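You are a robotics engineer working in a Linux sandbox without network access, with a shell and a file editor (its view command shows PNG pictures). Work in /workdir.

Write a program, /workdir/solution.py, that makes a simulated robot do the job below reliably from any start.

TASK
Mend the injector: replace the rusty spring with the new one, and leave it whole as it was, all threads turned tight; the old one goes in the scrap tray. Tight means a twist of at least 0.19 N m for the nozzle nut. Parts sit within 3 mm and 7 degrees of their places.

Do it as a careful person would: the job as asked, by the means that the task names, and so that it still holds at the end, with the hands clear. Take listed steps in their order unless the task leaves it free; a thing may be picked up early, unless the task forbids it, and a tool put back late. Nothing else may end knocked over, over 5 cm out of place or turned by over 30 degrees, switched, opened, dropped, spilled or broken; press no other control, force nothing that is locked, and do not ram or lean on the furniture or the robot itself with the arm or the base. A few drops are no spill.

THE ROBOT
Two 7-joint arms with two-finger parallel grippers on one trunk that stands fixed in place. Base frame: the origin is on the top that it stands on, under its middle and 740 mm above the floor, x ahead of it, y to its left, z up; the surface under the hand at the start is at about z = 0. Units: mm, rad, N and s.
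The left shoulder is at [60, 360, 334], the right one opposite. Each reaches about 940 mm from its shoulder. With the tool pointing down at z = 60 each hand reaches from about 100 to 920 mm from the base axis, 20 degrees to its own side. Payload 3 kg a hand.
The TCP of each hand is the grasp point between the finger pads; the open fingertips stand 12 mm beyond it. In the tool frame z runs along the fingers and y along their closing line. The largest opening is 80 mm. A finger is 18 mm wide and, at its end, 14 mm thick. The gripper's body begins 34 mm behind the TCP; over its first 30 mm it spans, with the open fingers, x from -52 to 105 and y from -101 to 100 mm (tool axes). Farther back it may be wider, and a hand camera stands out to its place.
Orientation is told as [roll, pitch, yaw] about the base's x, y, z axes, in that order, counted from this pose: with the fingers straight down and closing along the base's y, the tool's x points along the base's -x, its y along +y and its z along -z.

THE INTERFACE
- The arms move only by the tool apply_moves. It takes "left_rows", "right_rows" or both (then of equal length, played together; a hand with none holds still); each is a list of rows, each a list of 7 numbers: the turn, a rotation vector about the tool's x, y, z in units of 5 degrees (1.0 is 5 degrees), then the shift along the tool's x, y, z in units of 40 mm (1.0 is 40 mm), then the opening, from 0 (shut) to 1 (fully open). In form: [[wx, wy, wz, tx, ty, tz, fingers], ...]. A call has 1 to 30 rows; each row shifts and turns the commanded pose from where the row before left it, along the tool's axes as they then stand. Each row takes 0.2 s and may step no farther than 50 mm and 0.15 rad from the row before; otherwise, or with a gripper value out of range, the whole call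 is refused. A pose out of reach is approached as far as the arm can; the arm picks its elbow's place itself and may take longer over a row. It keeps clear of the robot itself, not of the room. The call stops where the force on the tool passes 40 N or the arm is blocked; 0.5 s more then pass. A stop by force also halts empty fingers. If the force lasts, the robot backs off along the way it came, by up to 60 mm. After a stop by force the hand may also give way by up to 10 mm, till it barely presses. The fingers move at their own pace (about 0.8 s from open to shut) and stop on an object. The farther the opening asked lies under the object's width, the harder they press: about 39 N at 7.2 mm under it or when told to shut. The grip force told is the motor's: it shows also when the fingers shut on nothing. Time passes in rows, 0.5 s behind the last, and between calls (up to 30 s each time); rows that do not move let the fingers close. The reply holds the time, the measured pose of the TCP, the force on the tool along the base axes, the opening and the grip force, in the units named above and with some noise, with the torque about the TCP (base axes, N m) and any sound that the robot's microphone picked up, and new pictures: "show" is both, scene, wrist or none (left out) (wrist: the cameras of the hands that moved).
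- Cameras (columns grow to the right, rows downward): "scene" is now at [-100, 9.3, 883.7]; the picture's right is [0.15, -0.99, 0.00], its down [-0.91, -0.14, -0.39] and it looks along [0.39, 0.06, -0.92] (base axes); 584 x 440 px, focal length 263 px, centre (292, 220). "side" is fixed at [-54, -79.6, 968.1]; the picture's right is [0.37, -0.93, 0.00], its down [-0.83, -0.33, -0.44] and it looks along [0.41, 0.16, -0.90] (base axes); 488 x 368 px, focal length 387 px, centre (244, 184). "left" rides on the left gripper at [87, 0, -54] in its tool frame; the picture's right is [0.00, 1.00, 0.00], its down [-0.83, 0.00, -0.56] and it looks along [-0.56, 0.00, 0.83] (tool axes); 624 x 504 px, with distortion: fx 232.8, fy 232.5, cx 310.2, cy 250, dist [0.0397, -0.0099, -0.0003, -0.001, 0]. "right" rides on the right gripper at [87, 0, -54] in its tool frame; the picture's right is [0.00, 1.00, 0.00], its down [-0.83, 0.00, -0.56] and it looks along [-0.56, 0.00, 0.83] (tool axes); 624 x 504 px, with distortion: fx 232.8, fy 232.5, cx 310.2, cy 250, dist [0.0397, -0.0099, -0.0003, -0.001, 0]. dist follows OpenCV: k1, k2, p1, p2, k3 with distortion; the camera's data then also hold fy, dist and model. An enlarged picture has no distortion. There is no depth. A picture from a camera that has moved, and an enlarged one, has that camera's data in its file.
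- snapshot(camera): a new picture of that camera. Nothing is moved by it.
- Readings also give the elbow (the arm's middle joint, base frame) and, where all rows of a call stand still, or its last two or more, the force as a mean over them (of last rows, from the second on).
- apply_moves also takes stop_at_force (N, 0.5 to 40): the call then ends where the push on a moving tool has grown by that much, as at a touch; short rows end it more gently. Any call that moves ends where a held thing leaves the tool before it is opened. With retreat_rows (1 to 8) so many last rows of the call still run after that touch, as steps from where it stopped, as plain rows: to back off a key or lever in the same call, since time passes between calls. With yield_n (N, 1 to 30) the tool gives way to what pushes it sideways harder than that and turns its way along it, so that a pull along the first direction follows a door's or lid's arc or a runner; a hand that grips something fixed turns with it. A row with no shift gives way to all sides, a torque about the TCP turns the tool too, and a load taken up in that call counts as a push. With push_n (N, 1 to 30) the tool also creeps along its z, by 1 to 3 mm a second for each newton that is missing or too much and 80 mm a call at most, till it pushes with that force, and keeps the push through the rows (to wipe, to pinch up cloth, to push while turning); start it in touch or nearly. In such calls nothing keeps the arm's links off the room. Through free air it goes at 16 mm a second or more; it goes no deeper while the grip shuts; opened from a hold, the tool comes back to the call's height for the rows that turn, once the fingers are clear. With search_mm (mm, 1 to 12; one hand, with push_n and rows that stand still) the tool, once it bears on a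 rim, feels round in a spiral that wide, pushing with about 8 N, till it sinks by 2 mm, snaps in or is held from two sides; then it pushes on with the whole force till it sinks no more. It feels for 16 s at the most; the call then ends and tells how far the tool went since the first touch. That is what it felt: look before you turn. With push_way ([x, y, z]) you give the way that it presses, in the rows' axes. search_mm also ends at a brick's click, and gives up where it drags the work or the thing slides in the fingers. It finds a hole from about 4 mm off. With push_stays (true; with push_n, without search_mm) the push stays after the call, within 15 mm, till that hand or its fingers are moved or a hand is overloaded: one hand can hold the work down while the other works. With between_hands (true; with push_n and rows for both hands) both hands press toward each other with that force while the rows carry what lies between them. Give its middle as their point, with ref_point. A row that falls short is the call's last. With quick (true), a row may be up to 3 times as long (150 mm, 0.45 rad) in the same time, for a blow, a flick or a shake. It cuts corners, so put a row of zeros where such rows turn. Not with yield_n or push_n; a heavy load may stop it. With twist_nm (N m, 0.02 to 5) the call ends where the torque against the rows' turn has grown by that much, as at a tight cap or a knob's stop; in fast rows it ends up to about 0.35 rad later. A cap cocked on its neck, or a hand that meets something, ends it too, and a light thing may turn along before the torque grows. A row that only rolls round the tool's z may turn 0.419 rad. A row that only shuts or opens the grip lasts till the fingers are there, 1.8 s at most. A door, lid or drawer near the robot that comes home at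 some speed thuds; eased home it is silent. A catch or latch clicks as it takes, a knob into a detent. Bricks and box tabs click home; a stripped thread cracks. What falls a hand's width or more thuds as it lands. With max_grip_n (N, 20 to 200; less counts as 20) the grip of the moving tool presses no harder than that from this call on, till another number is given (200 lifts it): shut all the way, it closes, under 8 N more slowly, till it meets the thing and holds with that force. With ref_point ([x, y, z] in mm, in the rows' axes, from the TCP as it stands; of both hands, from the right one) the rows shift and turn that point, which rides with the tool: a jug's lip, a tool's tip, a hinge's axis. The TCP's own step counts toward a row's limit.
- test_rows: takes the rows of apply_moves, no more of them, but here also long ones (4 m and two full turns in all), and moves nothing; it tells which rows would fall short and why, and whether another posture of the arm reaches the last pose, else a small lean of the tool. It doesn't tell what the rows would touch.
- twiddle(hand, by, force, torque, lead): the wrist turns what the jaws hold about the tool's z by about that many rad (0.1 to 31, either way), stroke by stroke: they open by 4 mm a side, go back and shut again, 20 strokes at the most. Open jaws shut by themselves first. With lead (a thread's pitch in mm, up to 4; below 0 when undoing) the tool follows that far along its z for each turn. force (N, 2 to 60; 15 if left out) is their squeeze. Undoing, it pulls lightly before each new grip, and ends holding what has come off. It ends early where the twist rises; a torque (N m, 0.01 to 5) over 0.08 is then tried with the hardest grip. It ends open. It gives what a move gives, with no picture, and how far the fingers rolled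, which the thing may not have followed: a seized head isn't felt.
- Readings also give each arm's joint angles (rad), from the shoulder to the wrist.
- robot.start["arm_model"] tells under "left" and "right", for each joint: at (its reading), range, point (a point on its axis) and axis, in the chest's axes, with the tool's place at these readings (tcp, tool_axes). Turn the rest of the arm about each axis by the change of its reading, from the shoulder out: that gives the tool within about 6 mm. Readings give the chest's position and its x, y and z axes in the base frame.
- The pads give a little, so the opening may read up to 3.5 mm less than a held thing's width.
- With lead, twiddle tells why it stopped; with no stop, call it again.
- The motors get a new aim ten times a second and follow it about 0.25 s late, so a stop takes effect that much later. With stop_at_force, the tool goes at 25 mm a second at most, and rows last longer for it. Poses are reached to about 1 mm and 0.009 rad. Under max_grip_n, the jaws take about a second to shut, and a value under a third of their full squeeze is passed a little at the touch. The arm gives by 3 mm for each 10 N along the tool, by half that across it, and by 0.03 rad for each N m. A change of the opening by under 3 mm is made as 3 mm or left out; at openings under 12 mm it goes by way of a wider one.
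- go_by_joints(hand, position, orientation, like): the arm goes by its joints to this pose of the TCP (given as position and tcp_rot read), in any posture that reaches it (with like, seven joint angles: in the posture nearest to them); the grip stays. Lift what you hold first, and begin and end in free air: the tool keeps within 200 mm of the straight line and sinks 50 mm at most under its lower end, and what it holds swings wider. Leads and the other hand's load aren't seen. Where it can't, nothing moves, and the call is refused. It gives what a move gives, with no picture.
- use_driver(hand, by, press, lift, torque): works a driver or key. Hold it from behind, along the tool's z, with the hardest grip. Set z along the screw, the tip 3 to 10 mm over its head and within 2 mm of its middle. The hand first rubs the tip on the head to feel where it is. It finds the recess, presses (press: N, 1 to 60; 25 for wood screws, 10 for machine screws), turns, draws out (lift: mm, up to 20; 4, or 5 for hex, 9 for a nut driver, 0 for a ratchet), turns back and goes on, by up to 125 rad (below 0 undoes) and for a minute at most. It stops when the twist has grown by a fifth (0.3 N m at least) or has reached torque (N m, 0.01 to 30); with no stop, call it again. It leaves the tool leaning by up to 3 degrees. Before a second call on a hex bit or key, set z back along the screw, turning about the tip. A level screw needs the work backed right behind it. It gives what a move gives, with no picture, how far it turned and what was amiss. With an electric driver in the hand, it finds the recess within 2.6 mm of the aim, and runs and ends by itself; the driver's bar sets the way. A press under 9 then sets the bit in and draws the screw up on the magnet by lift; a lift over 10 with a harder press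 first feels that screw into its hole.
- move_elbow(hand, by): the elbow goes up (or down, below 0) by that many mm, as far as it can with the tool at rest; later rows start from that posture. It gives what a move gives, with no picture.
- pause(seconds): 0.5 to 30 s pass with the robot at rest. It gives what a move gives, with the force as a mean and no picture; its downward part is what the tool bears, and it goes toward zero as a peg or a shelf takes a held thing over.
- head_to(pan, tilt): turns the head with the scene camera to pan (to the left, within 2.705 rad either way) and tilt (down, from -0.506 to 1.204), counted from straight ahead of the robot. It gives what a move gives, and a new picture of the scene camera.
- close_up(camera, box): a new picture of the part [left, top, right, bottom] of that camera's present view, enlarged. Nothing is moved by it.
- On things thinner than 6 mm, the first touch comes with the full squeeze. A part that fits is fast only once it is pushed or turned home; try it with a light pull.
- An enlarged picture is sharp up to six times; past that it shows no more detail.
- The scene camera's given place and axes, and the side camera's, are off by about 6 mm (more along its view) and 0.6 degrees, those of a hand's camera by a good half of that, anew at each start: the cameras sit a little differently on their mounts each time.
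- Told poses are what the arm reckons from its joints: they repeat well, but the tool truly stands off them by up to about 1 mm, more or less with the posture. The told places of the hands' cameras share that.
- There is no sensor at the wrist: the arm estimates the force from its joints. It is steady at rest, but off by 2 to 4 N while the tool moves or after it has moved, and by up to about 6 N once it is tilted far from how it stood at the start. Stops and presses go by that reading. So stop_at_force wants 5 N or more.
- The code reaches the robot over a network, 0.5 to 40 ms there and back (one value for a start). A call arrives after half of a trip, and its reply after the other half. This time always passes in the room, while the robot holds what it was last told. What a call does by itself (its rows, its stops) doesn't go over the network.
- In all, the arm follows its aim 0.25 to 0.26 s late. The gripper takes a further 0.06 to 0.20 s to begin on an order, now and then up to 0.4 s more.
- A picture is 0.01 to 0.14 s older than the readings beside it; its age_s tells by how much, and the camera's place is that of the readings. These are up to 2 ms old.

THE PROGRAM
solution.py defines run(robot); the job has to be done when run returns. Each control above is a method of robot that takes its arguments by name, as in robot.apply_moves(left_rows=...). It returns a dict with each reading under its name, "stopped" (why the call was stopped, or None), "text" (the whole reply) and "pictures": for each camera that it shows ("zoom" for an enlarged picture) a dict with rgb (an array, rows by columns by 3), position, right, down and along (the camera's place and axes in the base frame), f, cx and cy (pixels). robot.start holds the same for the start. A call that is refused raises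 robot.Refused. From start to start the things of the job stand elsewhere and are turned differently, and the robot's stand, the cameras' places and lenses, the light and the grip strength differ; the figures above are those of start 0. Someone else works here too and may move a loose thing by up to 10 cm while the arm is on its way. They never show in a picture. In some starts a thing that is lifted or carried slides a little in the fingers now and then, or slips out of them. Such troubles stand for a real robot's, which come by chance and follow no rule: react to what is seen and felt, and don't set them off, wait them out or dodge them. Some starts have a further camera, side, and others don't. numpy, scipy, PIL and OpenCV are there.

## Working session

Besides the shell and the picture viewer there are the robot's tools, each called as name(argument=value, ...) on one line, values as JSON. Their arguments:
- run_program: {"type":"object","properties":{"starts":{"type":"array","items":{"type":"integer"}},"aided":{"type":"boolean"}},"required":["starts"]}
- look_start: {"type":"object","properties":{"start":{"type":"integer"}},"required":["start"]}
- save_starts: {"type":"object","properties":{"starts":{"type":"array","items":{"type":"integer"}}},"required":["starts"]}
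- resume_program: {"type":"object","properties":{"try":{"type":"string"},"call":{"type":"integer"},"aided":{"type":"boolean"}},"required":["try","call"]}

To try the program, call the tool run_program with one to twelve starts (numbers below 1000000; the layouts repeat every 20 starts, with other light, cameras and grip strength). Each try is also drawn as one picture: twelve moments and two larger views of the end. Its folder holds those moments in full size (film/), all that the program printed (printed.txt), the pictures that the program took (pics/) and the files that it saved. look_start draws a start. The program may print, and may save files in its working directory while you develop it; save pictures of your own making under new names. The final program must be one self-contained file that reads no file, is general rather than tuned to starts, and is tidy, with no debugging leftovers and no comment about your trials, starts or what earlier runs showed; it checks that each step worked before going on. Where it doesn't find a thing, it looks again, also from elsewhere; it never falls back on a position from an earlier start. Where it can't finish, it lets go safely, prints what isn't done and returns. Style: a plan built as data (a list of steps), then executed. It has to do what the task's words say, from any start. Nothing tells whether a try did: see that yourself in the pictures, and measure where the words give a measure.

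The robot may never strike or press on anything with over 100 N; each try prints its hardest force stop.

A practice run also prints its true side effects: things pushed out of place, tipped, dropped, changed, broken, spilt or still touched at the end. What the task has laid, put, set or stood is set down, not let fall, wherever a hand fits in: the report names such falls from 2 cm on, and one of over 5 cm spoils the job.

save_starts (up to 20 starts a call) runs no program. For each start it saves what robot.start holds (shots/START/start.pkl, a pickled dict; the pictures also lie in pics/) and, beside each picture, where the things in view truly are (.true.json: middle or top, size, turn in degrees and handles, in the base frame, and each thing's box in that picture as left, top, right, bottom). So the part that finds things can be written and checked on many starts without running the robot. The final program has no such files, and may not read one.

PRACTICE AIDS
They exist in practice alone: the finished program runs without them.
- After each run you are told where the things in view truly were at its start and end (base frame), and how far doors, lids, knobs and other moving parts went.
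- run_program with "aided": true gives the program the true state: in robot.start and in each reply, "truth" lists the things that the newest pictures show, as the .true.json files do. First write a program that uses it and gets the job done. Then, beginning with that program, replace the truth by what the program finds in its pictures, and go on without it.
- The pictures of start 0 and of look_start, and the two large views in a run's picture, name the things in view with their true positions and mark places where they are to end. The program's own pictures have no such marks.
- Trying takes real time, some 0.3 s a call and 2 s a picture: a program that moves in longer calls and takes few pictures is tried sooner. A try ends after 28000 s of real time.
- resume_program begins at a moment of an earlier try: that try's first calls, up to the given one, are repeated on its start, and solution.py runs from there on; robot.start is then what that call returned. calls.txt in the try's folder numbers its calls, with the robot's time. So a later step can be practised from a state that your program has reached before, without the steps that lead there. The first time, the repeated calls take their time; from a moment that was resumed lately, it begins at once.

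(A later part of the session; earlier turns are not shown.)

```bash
    def turn_nut(self, by, **options):
        """Twiddle the nut, starting with room in the wrist for a stroke that way; returns why that ended."""
        nut, part = self.solids["nozzle nut"], PARTS["nozzle nut"]
        lowest = nut.foot[2] if by < 0 else TIGHT_NUT_FOOT
        grip = max(part.tips[0] + 12, NOZZLE_TIP - 29 - lowest)
        pose = np.array([*nut.at(grip), self.arm.middle_yaw(nut.foot) + 75 * np.sign(by), 0])
        self.arm.set_fingers(part.width + 20)
        if np.linalg.norm(self.arm.pose[:3] - pose[:3]) > 12:
            self.travel(pose[None], hover=50)
            if not self.guarded(pose, step=5):
                raise Lost("the fingers do not go round the nozzle nut")
        self.go(pose)
        self.arm.raise_elbow()
        self.arm.twiddle(by=by, force=30, lead=np.sign(by) * THREAD_PITCH, **options)
        guess = Solid(NUT, at_height(nut.foot, self.arm.position[2] - grip))
        found = fit([self.arm.look_at(guess.hull(8))], guess, [2, 2, 8, 0, 0, 0], [1, 1, 8, 0.02, 0.02, FIRM])
        self.solids["nozzle nut"] = found if found.score > SEEN else guess
        return self.arm.reply["stopped"] or ""

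    def unscrew(self, name):
        for attempt in range(8):
            off = "come off" in self.turn_nut(-31)
            if (off or self.solids[name].foot[2] > PARTS[name].home - 1) and self.pull(name):
                return
            self.held = None
        raise Trouble(f"the {name} does not come off")

    # ------------------------------------------------------------ steps of the plan

    def remove(self, name):
        if name == "nozzle nut" and self.is_fitted(name):
            self.unscrew(name)
        else:
            self.take(name)
        self.set_down()

    def rest_on_nut(self, name):
        nut = self.solids["nozzle nut"]
        if nut.lean < 5 and nut.base < 10:
            self.carry(name, "nozzle nut", nut.top[2] - 6)
        else:
            self.remove("nozzle nut")

    def scrap(self, name):
        self.take(name)
        for attempt in range(4):
            foot = at_height(self.tray.centre, TRAY_FLOOR)
            goals = grid(*foot[:, None], self.yaws(foot), self.arm.pose[4] + spread(30, 10))
            axes = hand_axes(goals)
            goals[:, :2] -= (axes @ self.hold.middle)[:, :2]
            goals[:, 2] -= (axes @ self.tool_points().T)[:, 2].min(1)
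            goal = goals[self.travel(goals, 0.8 * np.abs(goals[:, 4] - self.arm.pose[4]), hover=110)]
            self.find_tray([self.arm.look()], foot, 150)
            if apart(self.tray.centre, foot) < 12:
                self.go(goal + 35 * RISE, step=20)
                self.guarded(goal)
                return self.release(self.load(), 12)
        raise Trouble("the scrap tray does not stay in its place")

    def install(self, name):
        self.carry(name, PARTS[name].under, PARTS[name].home)

    def tighten(self, name):
        firm = 0
        for attempt in range(12):
            firm = firm + 1 if "torque asked for" in self.turn_nut(2 if firm else 31, torque=TIGHTENING_TORQUE) else 0
            self.tight = firm == 2 and self.solids[name].foot[2] < TIGHT_NUT_FOOT + 1.5
            if self.tight:
                return
            if firm == 2:
                self.turn_nut(-7)
                firm = 0
        raise Trouble(f"the {name} does not come tight")

    def withdraw(self):
        """Set down what is still held, and take the hand clear."""
        if self.held:
            with suppress(Trouble):
                self.set_down()
        if self.held:
            self.guarded(self.arm.raised(12), step=5)
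        self.let_go()
        self.go(self.arm.raised(max(self.arm.pose[2], SAFE_HEIGHT)))

    # ------------------------------------------------------------ checks of the plan

    def is_surveyed(self):
        return self.spots is not None

    def on_injector(self, name):
        return apart(self.solids[name].middle, self.centre) < 22 and self.solids[name].base > 60

    def is_fitted(self, name):
        solid = self.solids[name]
        return self.on_injector(name) and solid.lean < 5 and solid.foot[2] < PARTS[name].home + 2.5

    def is_out_of_the_way(self, name):
        """Whether a part is off the injector, or else all that belongs under it is in place."""
        under = PARTS[name].under
        return not self.on_injector(name) or under == "body" or (self.is_fitted(under) and self.is_out_of_the_way(under))

    def is_scrapped(self, name):
        solid = self.solids[name]
        self.scrapped = self.scrapped or (solid.base < 15 and self.tray.distance(solid.middle * [1, 1, 0]) < -8)
        return self.scrapped

    def is_tight(self, name):
        return self.tight

    def is_clear(self):
        return self.arm.pose[2] >= SAFE_HEIGHT


@dataclass
class Step:
    title: str
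    action: Callable
    check: Callable
    arguments: tuple = ()


PLAN = [
    Step("find the injector, the new spring and the tray", Job.survey, Job.is_surveyed),
    Step("unscrew the nozzle nut and set it aside", Job.remove, Job.is_out_of_the_way, ("nozzle nut",)),
    Step("set the nozzle aside", Job.remove, Job.is_out_of_the_way, ("nozzle",)),
    Step("set the spring cage aside", Job.remove, Job.is_out_of_the_way, ("spring cage",)),
    Step("rest the spring seat on the nut", Job.rest_on_nut, Job.is_out_of_the_way, ("spring seat",)),
    Step("put the rusty spring in the scrap tray", Job.scrap, Job.is_scrapped, ("rusty spring",)),
    Step("fit the new spring", Job.install, Job.is_fitted, ("new spring",)),
    Step("fit the spring seat", Job.install, Job.is_fitted, ("spring seat",)),
    Step("fit the spring cage", Job.install, Job.is_fitted, ("spring cage",)),
    Step("fit the nozzle", Job.install, Job.is_fitted, ("nozzle",)),
    Step("set the nozzle nut on its thread", Job.install, Job.is_fitted, ("nozzle nut",)),
    Step("screw the nozzle nut tight", Job.tighten, Job.is_tight, ("nozzle nut",)),
    Step("take the hand clear", Job.withdraw, Job.is_clear),
]
MOST_TRIES = 12


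def execute(job, step):
    try:
        step.action(job, *step.arguments)
    except Lost as surprise:
        print(f"Taking stock: {surprise}.")
        for attempt in range(3):
            with suppress(Lost):
                return job.take_stock()
        raise


def run(robot):
    """Always work on the first step whose check fails, so that a step which has come undone is done again."""
    job, tries = Job(robot), Counter()
    while step := next((step for step in PLAN if not step.check(job, *step.arguments)), None):
        try:
            tries[step.title] += 1
            if tries[step.title] > MOST_TRIES:
                raise Trouble("a step keeps failing")
            print(f"Step: {step.title}.")
            execute(job, step)
        except (Trouble, robot.Refused) as trouble:
            print(f"Stopped: {trouble}. Not done: {'; '.join(later.title for later in PLAN[PLAN.index(step):])}.")
            with suppress(Trouble, robot.Refused):
                job.withdraw()
            return
    print("The injector is mended.")
E
python3 - <<'E'
def sub(f,a,b):
    s=open(f).read(); assert a in s,(f,a); open(f,'w').write(s.replace(a,b))
sub('src/00_head.py',"from contextlib import suppress\nfrom dataclasses import dataclass, field\n","from collections import Counter\nfrom contextlib import suppress\nfrom dataclasses import dataclass, field\nfrom typing import Callable\n")
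sub('src/00_head.py',"FINGERS_DOWN =","RISE = np.array([0.0, 0.0, 1.0, 0.0, 0.0])\nFINGERS_DOWN =")
sub('src/15_shape.py',"""    def moved(self, pivot""",'''    def held_in(self, tcp, axes):
        """A copy in the frame of a tool."""
        return Solid(self.shape, (self.foot - tcp) @ axes, self.axis @ axes)

    def carried(self, tcp, axes):
        """A copy, from the frame of a tool back in that of the base."""
        return Solid(self.shape, tcp + axes @ self.foot, axes @ self.axis)

    def squared(self):
        """In the frame of a tool: as the closing pads turn and centre it, side on or end on."""
        if abs(self.axis[1]) > 0.75:
            return Solid(self.shape, self.foot - self.middle * [0, 1, 0], self.axis)
        height = np.clip(-self.foot @ self.axis, 0, self.shape.height)
        axis = unit(self.axis * [1, 0, 1])
        return Solid(self.shape, self.at(height) * [1, 0, 1] - height * axis, axis)

    def moved(self, pivot''')
sub('src/30_room.py',"def outside(first","TRUNK = [Block(np.array([-70, 0]), 950, radius=60), Block(np.array([-20, 0]), 150, (25, 0), 45)]\n\n\ndef outside(first")
sub('src/40_arm.py',"""        if abs((elbow - shoulder) @ unit(np.cross(UP, wrist - shoulder))) > 70:
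            self.reply = self.robot.move_elbow(hand=self.hand, by=200)
""","""        drifted = abs((elbow - shoulder) @ unit(np.cross(UP, wrist - shoulder))) > 70
        if drifted:
            self.reply = self.robot.move_elbow(hand=self.hand, by=200)
        return drifted
""")
sub('src/40_arm.py','over the line from the shoulder to the wrist."""','over the line from the shoulder to the wrist; tells whether it had."""')
sub('src/50_job.py',"FIRM = 1e-3\n","FIRM = 1e-3\nLENGTHWISE = 0     # in place of the fingers' slack across a part\n")
sub('src/50_job.py',"slack is LENGTHWISE","slack == LENGTHWISE")
E
cat dev/lib.py
```

```text
import sys,pickle,glob,time,json; sys.path.insert(0,"/workdir/dev")
for f in sorted(glob.glob('/workdir/src/*.py')): exec(compile(open(f).read(),f,'exec'))
from PIL import Image,ImageDraw
np.set_printoptions(suppress=True,linewidth=200,precision=2)
def overlay(v,solids,others=(),col=(0,255,0),im=None):
    im=v.rgb.copy() if im is None else im
    for s in solids:
        P,T=s.outline(v,others,1.2)
        for u in v.project(P): im[int(round(u[1])):int(round(u[1]))+2,int(round(u[0])):int(round(u[0]))+2]=col
    return im
def sheet(ims,cols=4,w=468,out='/tmp/m.png',labels=None):
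    h=int(w*ims[0].shape[0]/ims[0].shape[1]); W=Image.new('RGB',(w*cols,h*((len(ims)+cols-1)//cols)))
    for i,m in enumerate(ims):
        m=Image.fromarray(m).resize((w,h),Image.LANCZOS)
        if labels: ImageDraw.Draw(m).text((3,3),str(labels[i]),fill=(255,0,255))
        W.paste(m,(w*(i%cols),h*(i//cols)))
    W.save(out)
class Fake:
    def __init__(s,start): s.start=start
def surveys():
    for f in sorted(glob.glob('/workdir/runs/01[345]_*/survey.pkl'),key=lambda f:int(f.split('start')[1].split('/')[0])):
        yield int(f.split('start')[1].split('/')[0]),pickle.load(open(f,'rb'))
def dec(d):
    v=View.__new__(View); v.__dict__.update(d); v.maps={}; v.rgb=cv2.imdecode(d['picture']['rgb'],1); return v
SH={'nozzle nut':NUT,'nozzle':NOZZLE,'spring cage':CAGE,'spring seat':SEAT,'new spring':SPRING,'rusty spring':SPRING,'body':BODY}
```

```bash
cd /workdir && ls -la . src dev && wc -l src/* dev/*.py
```

```text
.:
total 108
drwxr-xr-x  8 agent agent  4096 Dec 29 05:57 .
drwxr-xr-x 22 root  root   4096 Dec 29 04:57 ..
drwxr-xr-x  3 agent agent  4096 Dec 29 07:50 dev
drwxr-xr-x  2 agent agent  4096 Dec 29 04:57 pics
drwxr-xr-x 57 agent agent  4096 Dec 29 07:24 runs
drwxr-xr-x 22 agent agent  4096 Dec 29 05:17 shots
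-rw-r--r--  1 agent agent 74498 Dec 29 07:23 solution.py
drwxr-xr-x  2 agent agent  4096 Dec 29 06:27 src
drwxr-xr-x  3 agent agent  4096 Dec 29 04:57 start0

dev:
total 96
drwxr-xr-x 3 agent agent 4096 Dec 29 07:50 .
drwxr-xr-x 8 agent agent 4096 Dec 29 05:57 ..
-rw-r--r-- 1 agent agent  266 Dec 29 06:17 build.py
-rw-r--r-- 1 agent agent 3147 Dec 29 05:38 common.py
-rw-r--r-- 1 agent agent  872 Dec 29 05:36 geo.py
-rw-r--r-- 1 agent agent 4438 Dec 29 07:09 hook.py
-rw-r--r-- 1 agent agent  457 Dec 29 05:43 kin0.py
-rw-r--r-- 1 agent agent 2918 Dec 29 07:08 layouts.json
-rwxr-xr-x 1 agent agent  513 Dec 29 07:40 lg.sh
-rw-r--r-- 1 agent agent 1439 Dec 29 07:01 lib.py
-rw-r--r-- 1 agent agent 7438 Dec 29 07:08 mock.py
-rw-r--r-- 1 agent agent  643 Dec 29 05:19 mont.py
-rw-r--r-- 1 agent agent 4041 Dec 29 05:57 prof.py
-rw-r--r-- 1 agent agent 1583 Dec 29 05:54 reh_lib.py
-rw-r--r-- 1 agent agent 4495 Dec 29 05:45 rehearse.py
drwxr-xr-x 2 agent agent 4096 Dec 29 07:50 src_020
-rw-r--r-- 1 agent agent 1451 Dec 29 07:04 t_seek.py
-rw-r--r-- 1 agent agent 1350 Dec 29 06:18 t_survey.py
-rw-r--r-- 1 agent agent  840 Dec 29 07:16 t_tight.py
-rw-r--r-- 1 agent agent 3086 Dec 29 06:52 x_drop.py

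src:
total 104
drwxr-xr-x 2 agent agent  4096 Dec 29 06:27 .
drwxr-xr-x 8 agent agent  4096 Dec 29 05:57 ..
-rw-r--r-- 1 agent agent  1993 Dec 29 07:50 00_head.py
-rw-r--r-- 1 agent agent  6303 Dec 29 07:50 15_shape.py
-rw-r--r-- 1 agent agent  7500 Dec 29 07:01 20_view.py
-rw-r--r-- 1 agent agent  5008 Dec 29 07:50 25_fit.py
-rw-r--r-- 1 agent agent  5259 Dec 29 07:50 27_search.py
-rw-r--r-- 1 agent agent  7728 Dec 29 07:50 30_room.py
-rw-r--r-- 1 agent agent  9168 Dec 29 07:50 40_arm.py
-rw-r--r-- 1 agent agent 37123 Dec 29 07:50 50_job.py
    81 src/00_head.py
   134 src/15_shape.py
   144 src/20_view.py
    93 src/25_fit.py
   105 src/27_search.py
   166 src/30_room.py
   181 src/40_arm.py
   715 src/50_job.py
     4 dev/build.py
    59 dev/common.py
    21 dev/geo.py
    73 dev/hook.py
    10 dev/kin0.py
    25 dev/lib.py
   100 dev/mock.py
    14 dev/mont.py
    71 dev/prof.py
    27 dev/reh_lib.py
    68 dev/rehearse.py
    18 dev/t_seek.py
    23 dev/t_survey.py
    13 dev/t_tight.py
    43 dev/x_drop.py
  2188 total
```

```bash
cd /workdir && cat src/50_job.py
```

```text
# ---------------------------------------------------------------- the job

@dataclass
class Part:
    """A part of the injector; heights on it are counted from its foot."""

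    shape: Shape
    under: str          # what it is fitted on
    home: float         # height of its foot when it is put in place
    tips: tuple         # how far down the fingertips go when it stands, best first
    side_grip: float    # where the TCP goes when it lies
    slant: float = 65   # how far the fingers may be off its axis when it is fitted

    @property
    def width(self):
        return 2 * self.shape.radius


PARTS = {
    "rusty spring": Part(SPRING, "body", 96, (6,), 15),
    "new spring": Part(SPRING, "body", 96, (6, 15, 23), 22),
    "spring seat": Part(SEAT, "new spring", 120, (15.5,), 12, slant=22),
    "spring cage": Part(CAGE, "spring seat", 96, (15, 30), 30),
    "nozzle": Part(NOZZLE, "spring cage", 144, (16, 24), 17),
    "nozzle nut": Part(NUT, "nozzle", 91.3, (51, 66), 62),
}
BODY_FOOT, TIGHT_NUT_FOOT, NOZZLE_TIP, TRAY_FLOOR = 68, 85, 183, 4
THREAD_PITCH = 1.25
TIGHTENING_TORQUE = 0.4
SEEN, CLEARLY_SEEN = 0.45, 0.6
FIRM = 1e-3
LENGTHWISE = 0     # in place of the fingers' slack across a part


def stand_blocks(centre, yaw):
    """The stand and the injector's body, with its inlet on the side that the yaw points to."""
    sizes = [(10, (35, 57)), (6, (13, 79)), (59, (23, 45)), (77, (10, 42)), (69, (22, 22))]
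    inlet = Block(centre + 20 * about_z(yaw)[:, 0], 52, (17, 9), yaw=yaw)
    body = [Block(centre, top, radius=radius, work=True) for top, radius in ((84, 18), (96, 15), (104, 5))]
    return [Block(centre, top, half, yaw=yaw) for top, half in sizes] + [inlet] + body


def tray_blocks(tray):
    walls = [((x, y), (4, 53) if x else (68, 4)) for x, y in ((-64, 0), (64, 0), (0, -49), (0, 49))]
    return [tray] + [Block(tray.centre + about_z(tray.yaw)[:, :2] @ at, tray.top, half, yaw=tray.yaw) for at, half in walls]


def block_round(solid):
    way = solid.top - solid.middle
    return Block(solid.middle, solid.hull()[:, 2].max(), (np.hypot(*way[:2]), 0), solid.shape.radius, bearing_of(way), work=True)


def tip_depth(tilts):
    """How far the lowest corner of a fingertip is below the TCP."""
    return 12 * np.cos(np.radians(tilts)) + 9 * np.abs(np.sin(np.radians(tilts)))


class Job:
    def __init__(self, robot):
        self.robot = robot
        self.arm = None
        self.fixed, self.leaflet, self.tray = [], None, None
        self.solids = {}        # where each part last rested
        self.overviews = []     # poses of the hand, with what its camera saw there at the outset
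        self.spots = None       # bare places on the bench
        self.spot_room = None   # and the room around each
        self.held = None        # the name of the part in the fingers
        self.hold = None        # that part in the tool's frame
        self.bound_for = None   # and at the place that it is being carried to
        self.scrapped = self.tight = False

    @property
    def centre(self):
        return at_height(self.solids["body"].foot, 0)

    # ------------------------------------------------------------ getting about

    def blocks(self):
        return (self.fixed + ([self.leaflet] if self.leaflet else []) + (tray_blocks(self.tray) if self.tray else [])
                + [block_round(solid) for name, solid in self.solids.items() if name not in (self.held, "body")])

    def pile_top(self, point, without=None):
        tops = [solid.hull()[:, 2].max() for name, solid in self.solids.items()
                if name not in (self.held, without) and apart(solid.middle, point) < 9]
        return max(tops + [point[2]])

    def load(self):
        return self.hold.carried(self.arm.position, self.arm.axes)

    def tool_points(self):
        return np.vstack([finger_skin(self.arm.gap), self.hold.hull()]) if self.held else finger_skin(self.arm.opening)

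    def go(self, *corners, **options):
        """Move the hand; tells whether it got there, and notices a part that leaves the fingers."""
        arrived = self.arm.move(*corners, **options)
        if self.held and ("left the tool" in self.arm.reply["text"] or self.arm.gap < 2):
            self.arm.set_fingers(0)
            if self.arm.gap < 2:
                name, fallen = self.held, self.load().middle
                self.held = None
                self.solids[name] = min(self.solids[name], self.bound_for, key=lambda solid: apart(solid.middle, fallen))
                if apart(self.solids[name].middle, fallen) > 30:
                    del self.solids[name]
                raise Lost(f"the {name} is not in the fingers")
            self.sight_held()
        return arrived

    def guarded(self, goal, step=2.5, force=9):
        return self.go(goal, step=step, stop_at_force=force)

    def travel(self, goals, penalties=0.0, hover=0.0, margin=2.5):
        """Go to hover above the best of the goals, and tell which one that is."""
        if not self.held:
            self.arm.raise_elbow()
        for attempt in range(4):
            costs, ways = self.arm.rate(goals, penalties + np.zeros(len(goals)), self.tool_points(), self.blocks(), hover, margin)
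            index = costs.argmin()
            if costs[index] == np.inf:
                if attempt or not self.held or not self.arm.raise_elbow():
                    break
            elif self.go(*ways[index, 1:3], goals[index] + hover * RISE, step=20 if self.held else 40):
                return index
        raise NoWay("there is no free way for the arm")

    def yaws(self, point, step=15):
        return self.arm.middle_yaw(point) + spread(150, step)

    def hover_over(self, point, turn_by, leeway):
        """Bring the TCP to about a point, with the wrist turned by about so much from its middle."""
        shifts = spread(leeway, max(leeway, 1))
        changes = grid(shifts, shifts, [0, leeway], spread(45, 15), [0])
        self.travel(np.array([*point, self.arm.middle_yaw(point) + turn_by, 0]) + changes,
                    np.linalg.norm(changes * [1, 1, 1, 2, 0], axis=1) / 12)

    def overview(self, point, turn_by):
        self.hover_over(at_height(point, SAFE_HEIGHT), turn_by, 60)
        return self.arm.pose.copy(), self.arm.look()

    # ------------------------------------------------------------ survey

    def find_injector(self):
        """Choose the arm, and return its first sighting of the nut and the injector's rough place."""
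        arms = [Arm(self.robot, hand) for hand in ("left", "right")]
        views = [View(self.robot.start["pictures"]["scene"])]
        places = area((450, 0), 560, 12)
        for attempt in range(4):
            rough = at_height(search(views, STAND_FROM_AFAR, places, (12, 12, 0))[0], 0)
            self.arm, idle = sorted(arms, key=lambda arm: abs(apart(rough, arm.chain.shoulder) - 550))
            idle.stow(rough)
            self.fixed = TRUNK + self.arm.bulk(False) + idle.bulk(True)
            self.arm.move(self.arm.raised(max(self.arm.pose[2], SAFE_HEIGHT)))
            self.overviews = [self.overview(rough, -120)]
            place, score = search([self.overviews[0][1]], STAND_PATTERN, area(rough, 60, 8, range(0, 180, 15)), (8, 8, 15))
            sightings = self.sight_nut(place) if score > 0.4 else []
            if sightings:
                return sightings, place
            places = places[apart(places, rough) > 40]
            self.arm.stow(rough)
            views = [View(self.robot.head_to(pan=pan, tilt=1.0)["pictures"]["scene"]) for pan in (-0.4, 0.4)]
        raise Trouble("the injector is not to be seen")

    def sight_nut(self, place):
        guess = Solid(NUT, at_height(place, TIGHT_NUT_FOOT))
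        view = self.arm.look_at(guess.hull(16))
        nut = fit([view], guess, [18, 18, 15, 0, 0, 0], [20, 20, 20, 0.01, 0.01, FIRM])
        return [(view, view.axes @ (nut.top - view.origin))] if nut.score > 0.55 else []

    def calibrate(self, sightings):
        """Measure the hand camera's mount; returns the injector's place on the bench."""
        if len(sightings) < 2:
            raise Trouble("the nozzle nut is not clearly seen")
        self.arm.mount, place = calibrate(*zip(*sightings), TIGHT_NUT_FOOT + NUT.height)
        for _, view in self.overviews:
            view.remount(self.arm.mount)
        return at_height(place, 0)

    def find(self, name, views, pattern, places, steps, least):
        """Search the views for a pattern; where that fails and the hand is empty, look from round about."""
        place, score = search(views, pattern, places, steps)
        for way in RIM[::8]:
            if score < least and not self.held:
                with suppress(NoWay):
                    views = [self.overview(places.mean(0) + 130 * way, turn_by)[1] for turn_by in (-70, 70)]
                    place, score = search(views, pattern, places, steps)
        if score < least:
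            raise (Lost if self.held else Trouble)(f"the {name} is not to be seen")
        return place

    def find_leaflet(self, views, centre):
        places = area(centre, 400, 14, range(0, 360, 6))
        facing = np.abs(wrapped(places[:, 2] + 90 - bearing_of(places - centre))) < 66
        edge = self.find("leaflet", views, LEAFLET_PATTERN, places[facing], (14, 14, 6), 0.35)
        self.leaflet = Block(at_height(edge, 0) + 97 * about_z(edge[2])[:, 1], 270, (215, 101), yaw=edge[2], lean=0.58)

    def find_tray(self, views, centre, reach):
        place = self.find("scrap tray", views, TRAY_PATTERN, area(centre, reach, 10, range(0, 180, 12)), (10, 10, 12), 0.25)
        self.tray = Block(at_height(place, 0), 29, (68, 53), yaw=place[2], work=True)

    def survey(self):
        sightings, place = self.find_injector()
        for turn_by in (0, 120):
            self.overviews.append(self.overview(place, turn_by))
            sightings += self.sight_nut(place)
        views = [view for _, view in self.overviews]
        centre = self.calibrate(sightings)
        self.find_leaflet(views, centre)
        for turn_by in (120, 0, -120):
            self.hover_over(at_height(centre, NOZZLE_TIP + 22), turn_by, 0)
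            sightings += self.sight_nut(centre)
        centre = self.calibrate(sightings)

        yaw = search(views, STAND_PATTERN, area(centre, 0, 1, range(0, 180, 6)), (0, 0, 6))[0][2]
        to_leaflet = bearing_of(self.leaflet.centre - centre)
        self.fixed += stand_blocks(centre, min(yaw - 90, yaw + 90, key=lambda side: abs(wrapped(side - to_leaflet))))
        self.solids = {name: Solid(part.shape, at_height(centre, part.home)) for name, part in PARTS.items()}
        self.solids["nozzle nut"] = Solid(NUT, at_height(centre, TIGHT_NUT_FOOT))
        self.solids["body"] = Solid(BODY, at_height(centre, BODY_FOOT))
        self.find_tray(views, centre, 400)
        place = self.find("new spring", views, SPRING_PATTERN, area(centre, 350, 6), (6, 6, 0), 0.45)
        self.solids["new spring"] = Solid(SPRING, at_height(place, 0))
        self.spots, self.spot_room = bare_spots(views, centre, 280, 36)

    # ------------------------------------------------------------ looking at parts

    def screens(self, name, near):
        """What may hide a part that is near a point."""
        things = [solid for other, solid in self.solids.items() if other not in (name, self.held) and apart(solid.foot, near) < 130]
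        things += [block for block in self.blocks() if not block.work and block.distance(near) < 80 and block.top > near[2]]
        return things + ([self.load()] if self.held else [])

    def sight(self, name, view=None, span=6.0):
        """Measure a part near its known place, also if it sits high or askew; tells whether it is there, None if hidden."""
        guess = self.solids[name]
        view = view or self.arm.look_at(guess.hull(span + 2))
        screens = self.screens(name, guess.foot)
        if len(guess.outline(view, screens)[0]) < 75:
            return None
        found = fit([view], guess, [span, span, 0, 0, 0, 0.1 * (guess.lean > 20)], [span, span, 0.05, 0.01, 0.01, 0.1], others=screens)
        if found.score < CLEARLY_SEEN and guess.base > 40 and not self.held:
            rise = max(self.pile_top(guess.foot, name) - guess.foot[2], 8) / 2
            high = Solid(guess.shape, guess.foot + rise * UP)
            askew = fit([self.arm.look_at(np.vstack([high.hull(8) + side * rise * UP for side in (-1, 1)]))], high,
                        [4, 4, rise + 3, 0.2, 0.2, 0], [4, 4, rise + 3, 0.15, 0.15, FIRM], high.middle, others=screens)
            found = askew if askew.score > max(found.score + 0.15, CLEARLY_SEEN - 0.05) else found
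        if found.score > SEEN:
            self.solids[name] = found
        return bool(found.score > SEEN)

    def sight_held(self, also=np.zeros((0, 3))):
        """Measure how the held part sits in the fingers: as it did, slid down, or anyhow. Returns the picture."""
        view = self.arm.look_at(np.vstack([self.load().hull(6), self.load().hull(6) - 10 * UP, also]))
        guess, axes = self.hold.carried(view.tcp, view.tool_axes), about_z(self.arm.pose[3])
        lower = Solid(guess.shape, guess.foot - 9 * UP, guess.axis)
        found = fit([view], guess, [3, 1, 0, 0, 0, 0], [2, 1, 0.25, 0.005, 0.02, 0.005], view.tcp, axes)
        for lead, span, doubt in ((0.1, [0, 0, 13, 0, 0, 0], [0.5, 0.5, 12, 0.005, 0.02, 0.005]),
                                  (0.15, [8, 0, 13, 0, 0.4, 0], [6, 1, 12, 0.01, 0.3, 0.01])):
            if found.score + lead < 0.85:
                slid = fit([view], lower, span, doubt, view.tcp, axes)
                found = slid if slid.score > found.score + lead else found
        if found.score > SEEN - 0.1:
            self.hold = found.held_in(view.tcp, view.tool_axes)
        return view

    def take_stock(self):
        """After a surprise: check each part at its place, and search for the missing wherever the bench has changed."""
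        if self.held:
            self.set_down()
        near, views = self.arm.position, []
        self.go(self.arm.raised(max(self.arm.pose[2] + 30, 130)), step=20)
        self.arm.set_fingers(70)
        self.go(self.arm.raised(max(self.arm.pose[2], 300)))
        for pose, _ in self.overviews:
            self.travel(pose[None], margin=-1.5)
            views.append(self.arm.look())
        self.find_leaflet(views, self.centre)
        self.find_tray(views, self.tray.centre, 150)
        wanted = [name for name in reversed(PARTS) if not (name == "rusty spring" and self.scrapped)]
        for name in wanted:
            if name in self.solids and not self.confirm(name):
                del self.solids[name]
        for name in wanted:
            if name not in self.solids:
                known = [solid.hull(3) for solid in self.solids.values()] + [self.leaflet.hull()]
                known += [Solid(NUT, self.centre + height * UP).hull(3) for height in (TIGHT_NUT_FOOT, NOZZLE_TIP - NUT.height)]
                self.seek(name, changed_places([view for _, view in self.overviews], views, near, known, PARTS[name].shape.height, 10))
< truncated lines 288-410 >
...           strokes.append([*tcp, bearing + back, -tilt if back else tilt, *(lengths[room.argmax()] * way), 0, 0,
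                                40 * (1.2 - behind) - 1.5 * min(room.max() - room[0], 90)])
        starts, shifts, penalties = np.split(np.array(strokes), [5, 10], axis=1)
        starts = self.arm.within_wrist(starts)
        self.arm.opening = max(solid.shape.height - 45, 0)
        ends = self.arm.rate(starts + shifts, np.zeros(len(starts)), self.tool_points(), blocks, 45, 2.5)[0]
        index = self.travel(starts, penalties[:, 0] + np.minimum(ends, 60), 45, -1.5)
        self.guarded(starts[index], step=5, force=6)
        self.guarded(self.arm.pose + shifts[index], step=5, force=15)
        raise Lost(f"the {name} has been pushed out")

    # ------------------------------------------------------------ putting

    def let_go(self):
        if self.held:
            self.arm.set_fingers(min(max(self.arm.gap, PARTS[self.held].width - 8) + 12, 80))
            self.held = None
        self.go(self.arm.raised(self.arm.pose[2] + 45), step=20)

    def upright_tilt(self):
        """The tilt of the hand at which the held part stands upright."""
        return np.degrees(np.arctan2(self.hold.axis[0], -self.hold.axis[2]))

    def standing(self, foot, yaws, tilt):
        """Poses of the hand, at that tilt if it will do, that stand the held part upright on a point."""
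        poses = grid(*foot[:, None], yaws, [tilt if abs(tilt - self.upright_tilt()) < 1.5 else self.upright_tilt()])
        return np.column_stack([poses[:, :3] - hand_axes(poses) @ self.hold.foot, poses[:, 3:]])

    def fit_on(self, under, height):
        """Stand the held part on another one, with its foot at a height."""
        name, foot = self.held, at_height(self.solids[under].top, height)
        if abs(self.upright_tilt()) > PARTS[name].slant or abs(self.hold.axis[1]) > 0.5:
            raise NoWay(f"the {name} lies across the fingers")
        self.bound_for, hover = Solid(self.hold.shape, foot), self.pile_top(foot) - height + 18
        self.travel(self.standing(foot, self.yaws(foot), round(self.arm.pose[4])), hover=hover)
        offsets = [np.zeros(3)] * 2 + list(0.8 * RIM[::6])
        for attempt in range(12):
            seen = self.sight(under, self.sight_held(self.solids[under].hull(3)[-24:]), 3.0)
            if seen is False and not self.on_injector(under):
                raise Lost(f"the {under} is not where it was")
            foot = at_height(self.solids[under].top, height)
            goal = self.standing(foot + offsets[0], self.arm.pose[3:4], self.arm.pose[4])[0]
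            if np.abs(goal + hover * RISE - self.arm.pose).max() < 3 and self.go(goal + (hover - 13) * RISE, step=10):
                self.guarded(goal - 0.4 * RISE)
                if self.arm.position[2] < goal[2] + 2.5:
                    return self.release(Solid(self.hold.shape, foot))
                offsets = offsets[1:] + offsets[:1]
            self.go(goal + hover * RISE, step=10)
        raise Trouble(f"the {name} does not go into its place")

    def release(self, solid, span=4.0):
        """Let the held part go where it now is, and see that it stays there."""
        name = self.held
        self.solids[name] = solid
        self.let_go()
        if self.sight(name, span=span) is False:
            raise Lost(f"the {name} is not where it was put")

    def free_spots(self, count):
        """Bare spots for the held part near the injector, well within reach and apart from other things, and their costs."""
        cost = 0.06 * apart(self.spots, self.centre) + 0.15 * np.maximum(90 - self.spot_room, 0)
        cost += 0.12 * np.maximum(np.abs(apart(self.spots, self.arm.chain.shoulder) - 610) - 120, 0)
        for block in self.blocks():
            gap = block.distance(self.spots)
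            cost += np.where(gap < 40, np.inf, (0.2 * block.work) * np.maximum(70 + 0.5 * self.hold.shape.height - gap, 0) / 2)
        chosen = []
        for index in np.argsort(cost):
            if len(chosen) < count and cost[index] < np.inf and all(apart(self.spots[chosen], self.spots[index]) > 45):
                chosen.append(index)
        if not chosen:
            raise Trouble("there is no free spot on the bench")
        return self.spots[chosen], cost[chosen]

    def restings(self):
        """Tilts of the hand at which the held part can rest on the bench, upright if possible."""
        tilts = self.arm.pose[4] + spread(130, 1)
        tilts = tilts[np.abs(tilts) < 66]
        leans = np.degrees(np.arccos(np.clip((hand_axes(grid([0], [0], [0], [0], tilts)) @ self.hold.axis)[:, 2], -1, 1)))
        for rest in sorted(self.hold.shape.rests):
            index = (np.abs(leans - rest) + 0.2 * np.abs(tilts - self.arm.pose[4])).argmin()
            if abs(leans[index] - rest) < 4 or (rest == 90 and abs(self.hold.axis[1]) > 0.5):
                yield tilts[index]

    def ways_down(self, tilt):
        """Poses at a tilt that put the held part on free spots, the part as it then rests, and the costs."""
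        for spot, cost in zip(*self.free_spots(8 if abs(tilt - self.upright_tilt()) < 4 else 4)):
            for pose in grid(*spot[:, None], self.yaws(spot), [tilt]):
                solid = self.hold.carried(spot, hand_axes(pose))
                shift = at_height(spot - solid.middle, -solid.base)
                pose[:3] += shift
                if pose[2] > tip_depth(tilt) - 4:
                    yield pose, Solid(solid.shape, solid.foot + shift, solid.axis), cost

    def set_down(self):
        """Stand the held part on the bench, or else lay it there so that the next grip on it can be a better one."""
        name = self.held
        for attempt in range(4):
            goal = None
            for tilt in self.restings():
                options = list(self.ways_down(tilt))
                if goal is None and options:
                    with suppress(NoWay):
                        goals, solids, costs = zip(*options)
                        index = self.travel(np.array(goals), np.array(costs) + self.regrip_costs(solids), 40)
                        goal, self.bound_for = goals[index], solids[index]
            if goal is None:
                raise Trouble(f"the {name} cannot be set down")
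            self.sight_held()
            goal[2] = self.arm.position[2] - self.load().base
            self.go(goal + 35 * RISE)
            self.guarded(goal + 5 * RISE, step=5)
            self.guarded(goal - 0.4 * RISE)
            if self.arm.position[2] < goal[2] + 6:
                rests = self.load()
                return self.release(Solid(rests.shape, rests.foot - rests.base * UP, rests.axis), 8)
            elsewhere = apart(self.spots, self.bound_for.middle) > 60
            self.spots, self.spot_room = self.spots[elsewhere], self.spot_room[elsewhere]
            self.go(self.arm.pose + 40 * RISE, step=20)
        raise Trouble(f"the {name} cannot be set down")

    def regrip_costs(self, solids):
        """How hard it will be to take the held part well when it lies in each of these ways."""
        if solids[0].lean < 20:
            return 0.0
        regrips = []
        for solid in solids:
            opening, goals, penalties = self.grips(self.held, solid, 17)
            regrips.append(goals[(penalties + np.maximum(goals[:, 4] - 35, 0)).argmin()])
        costs = self.arm.rate(np.array(regrips), np.zeros(len(solids)), finger_skin(opening), self.blocks(), 45, 2.5)[0]
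        return np.minimum(costs, 150)

    def carry(self, name, under, height):
        self.take(name)
        try:
            self.fit_on(under, height)
        except NoWay:
            self.set_down()

    # ------------------------------------------------------------ turning the nut

    def turn_nut(self, by, **options):
        """Twiddle the nut, starting with room in the wrist for a stroke that way; returns why that ended."""
        nut, part = self.solids["nozzle nut"], PARTS["nozzle nut"]
        lowest = nut.foot[2] if by < 0 else TIGHT_NUT_FOOT
        grip = max(part.tips[0] + 12, NOZZLE_TIP - 29 - lowest)
        pose = np.array([*nut.at(grip), self.arm.middle_yaw(nut.foot) + 75 * np.sign(by), 0])
        self.arm.set_fingers(part.width + 20)
        if np.linalg.norm(self.arm.pose[:3] - pose[:3]) > 12:
            self.travel(pose[None], hover=50)
            if not self.guarded(pose, step=5):
                raise Lost("the fingers do not go round the nozzle nut")
        self.go(pose)
        self.arm.raise_elbow()
        self.arm.twiddle(by=by, force=30, lead=np.sign(by) * THREAD_PITCH, **options)
        guess = Solid(NUT, at_height(nut.foot, self.arm.position[2] - grip))
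        found = fit([self.arm.look_at(guess.hull(8))], guess, [2, 2, 8, 0, 0, 0], [1, 1, 8, 0.02, 0.02, FIRM])
        self.solids["nozzle nut"] = found if found.score > SEEN else guess
        return self.arm.reply["stopped"] or ""

    def unscrew(self, name):
        for attempt in range(8):
            off = "come off" in self.turn_nut(-31)
            if (off or self.solids[name].foot[2] > PARTS[name].home - 1) and self.pull(name):
                return
            self.held = None
        raise Trouble(f"the {name} does not come off")

    # ------------------------------------------------------------ steps of the plan

    def remove(self, name):
        if name == "nozzle nut" and self.is_fitted(name):
            self.unscrew(name)
        else:
            self.take(name)
        self.set_down()

    def rest_on_nut(self, name):
        nut = self.solids["nozzle nut"]
        if nut.lean < 5 and nut.base < 10:
            self.carry(name, "nozzle nut", nut.top[2] - 6)
        else:
            self.remove("nozzle nut")

    def scrap(self, name):
        self.take(name)
        for attempt in range(4):
            foot = at_height(self.tray.centre, TRAY_FLOOR)
            goals = grid(*foot[:, None], self.yaws(foot), self.arm.pose[4] + spread(30, 10))
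            axes = hand_axes(goals)
            goals[:, :2] -= (axes @ self.hold.middle)[:, :2]
            goals[:, 2] -= (axes @ self.tool_points().T)[:, 2].min(1)
            goal = goals[self.travel(goals, 0.8 * np.abs(goals[:, 4] - self.arm.pose[4]), hover=110)]
            self.find_tray([self.arm.look()], foot, 150)
            if apart(self.tray.centre, foot) < 12:
                self.go(goal + 35 * RISE, step=20)
                self.guarded(goal)
                return self.release(self.load(), 12)
        raise Trouble("the scrap tray does not stay in its place")

    def install(self, name):
        self.carry(name, PARTS[name].under, PARTS[name].home)

    def tighten(self, name):
        firm = 0
        for attempt in range(12):
            firm = firm + 1 if "torque asked for" in self.turn_nut(2 if firm else 31, torque=TIGHTENING_TORQUE) else 0
            self.tight = firm == 2 and self.solids[name].foot[2] < TIGHT_NUT_FOOT + 1.5
            if self.tight:
                return
            if firm == 2:
                self.turn_nut(-7)
                firm = 0
        raise Trouble(f"the {name} does not come tight")

    def withdraw(self):
        """Set down what is still held, and take the hand clear."""
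        if self.held:
            with suppress(Trouble):
                self.set_down()
        if self.held:
            self.guarded(self.arm.raised(12), step=5)
        self.let_go()
        self.go(self.arm.raised(max(self.arm.pose[2], SAFE_HEIGHT)))

    # ------------------------------------------------------------ checks of the plan

    def is_surveyed(self):
        return self.spots is not None

    def on_injector(self, name):
        return apart(self.solids[name].middle, self.centre) < 22 and self.solids[name].base > 60

    def is_fitted(self, name):
        solid = self.solids[name]
        return self.on_injector(name) and solid.lean < 5 and solid.foot[2] < PARTS[name].home + 2.5

    def is_out_of_the_way(self, name):
        """Whether a part is off the injector, or else all that belongs under it is in place."""
        under = PARTS[name].under
        return not self.on_injector(name) or under == "body" or (self.is_fitted(under) and self.is_out_of_the_way(under))

    def is_scrapped(self, name):
        solid = self.solids[name]
        self.scrapped = self.scrapped or (solid.base < 15 and self.tray.distance(solid.middle * [1, 1, 0]) < -8)
        return self.scrapped

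    def is_tight(self, name):
        return self.tight

    def is_clear(self):
        return self.arm.pose[2] >= SAFE_HEIGHT


@dataclass
class Step:
    title: str
    action: Callable
    check: Callable
    arguments: tuple = ()


PLAN = [
    Step("find the injector, the new spring and the tray", Job.survey, Job.is_surveyed),
    Step("unscrew the nozzle nut and set it aside", Job.remove, Job.is_out_of_the_way, ("nozzle nut",)),
    Step("set the nozzle aside", Job.remove, Job.is_out_of_the_way, ("nozzle",)),
    Step("set the spring cage aside", Job.remove, Job.is_out_of_the_way, ("spring cage",)),
    Step("rest the spring seat on the nut", Job.rest_on_nut, Job.is_out_of_the_way, ("spring seat",)),
    Step("put the rusty spring in the scrap tray", Job.scrap, Job.is_scrapped, ("rusty spring",)),
    Step("fit the new spring", Job.install, Job.is_fitted, ("new spring",)),
    Step("fit the spring seat", Job.install, Job.is_fitted, ("spring seat",)),
    Step("fit the spring cage", Job.install, Job.is_fitted, ("spring cage",)),
    Step("fit the nozzle", Job.install, Job.is_fitted, ("nozzle",)),
    Step("set the nozzle nut on its thread", Job.install, Job.is_fitted, ("nozzle nut",)),
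    Step("screw the nozzle nut tight", Job.tighten, Job.is_tight, ("nozzle nut",)),
    Step("take the hand clear", Job.withdraw, Job.is_clear),
]
MOST_TRIES = 12


def execute(job, step):
    try:
        step.action(job, *step.arguments)
    except Lost as surprise:
        print(f"Taking stock: {surprise}.")
        for attempt in range(3):
            with suppress(Lost):
                return job.take_stock()
        raise


def run(robot):
    """Always work on the first step whose check fails, so that a step which has come undone is done again."""
    job, tries = Job(robot), Counter()
    while step := next((step for step in PLAN if not step.check(job, *step.arguments)), None):
        try:
            tries[step.title] += 1
            if tries[step.title] > MOST_TRIES:
                raise Trouble("a step keeps failing")
            print(f"Step: {step.title}.")
            execute(job, step)
        except (Trouble, robot.Refused) as trouble:
            print(f"Stopped: {trouble}. Not done: {'; '.join(later.title for later in PLAN[PLAN.index(step):])}.")
            with suppress(Trouble, robot.Refused):
                job.withdraw()
            return
    print("The injector is mended.")
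```

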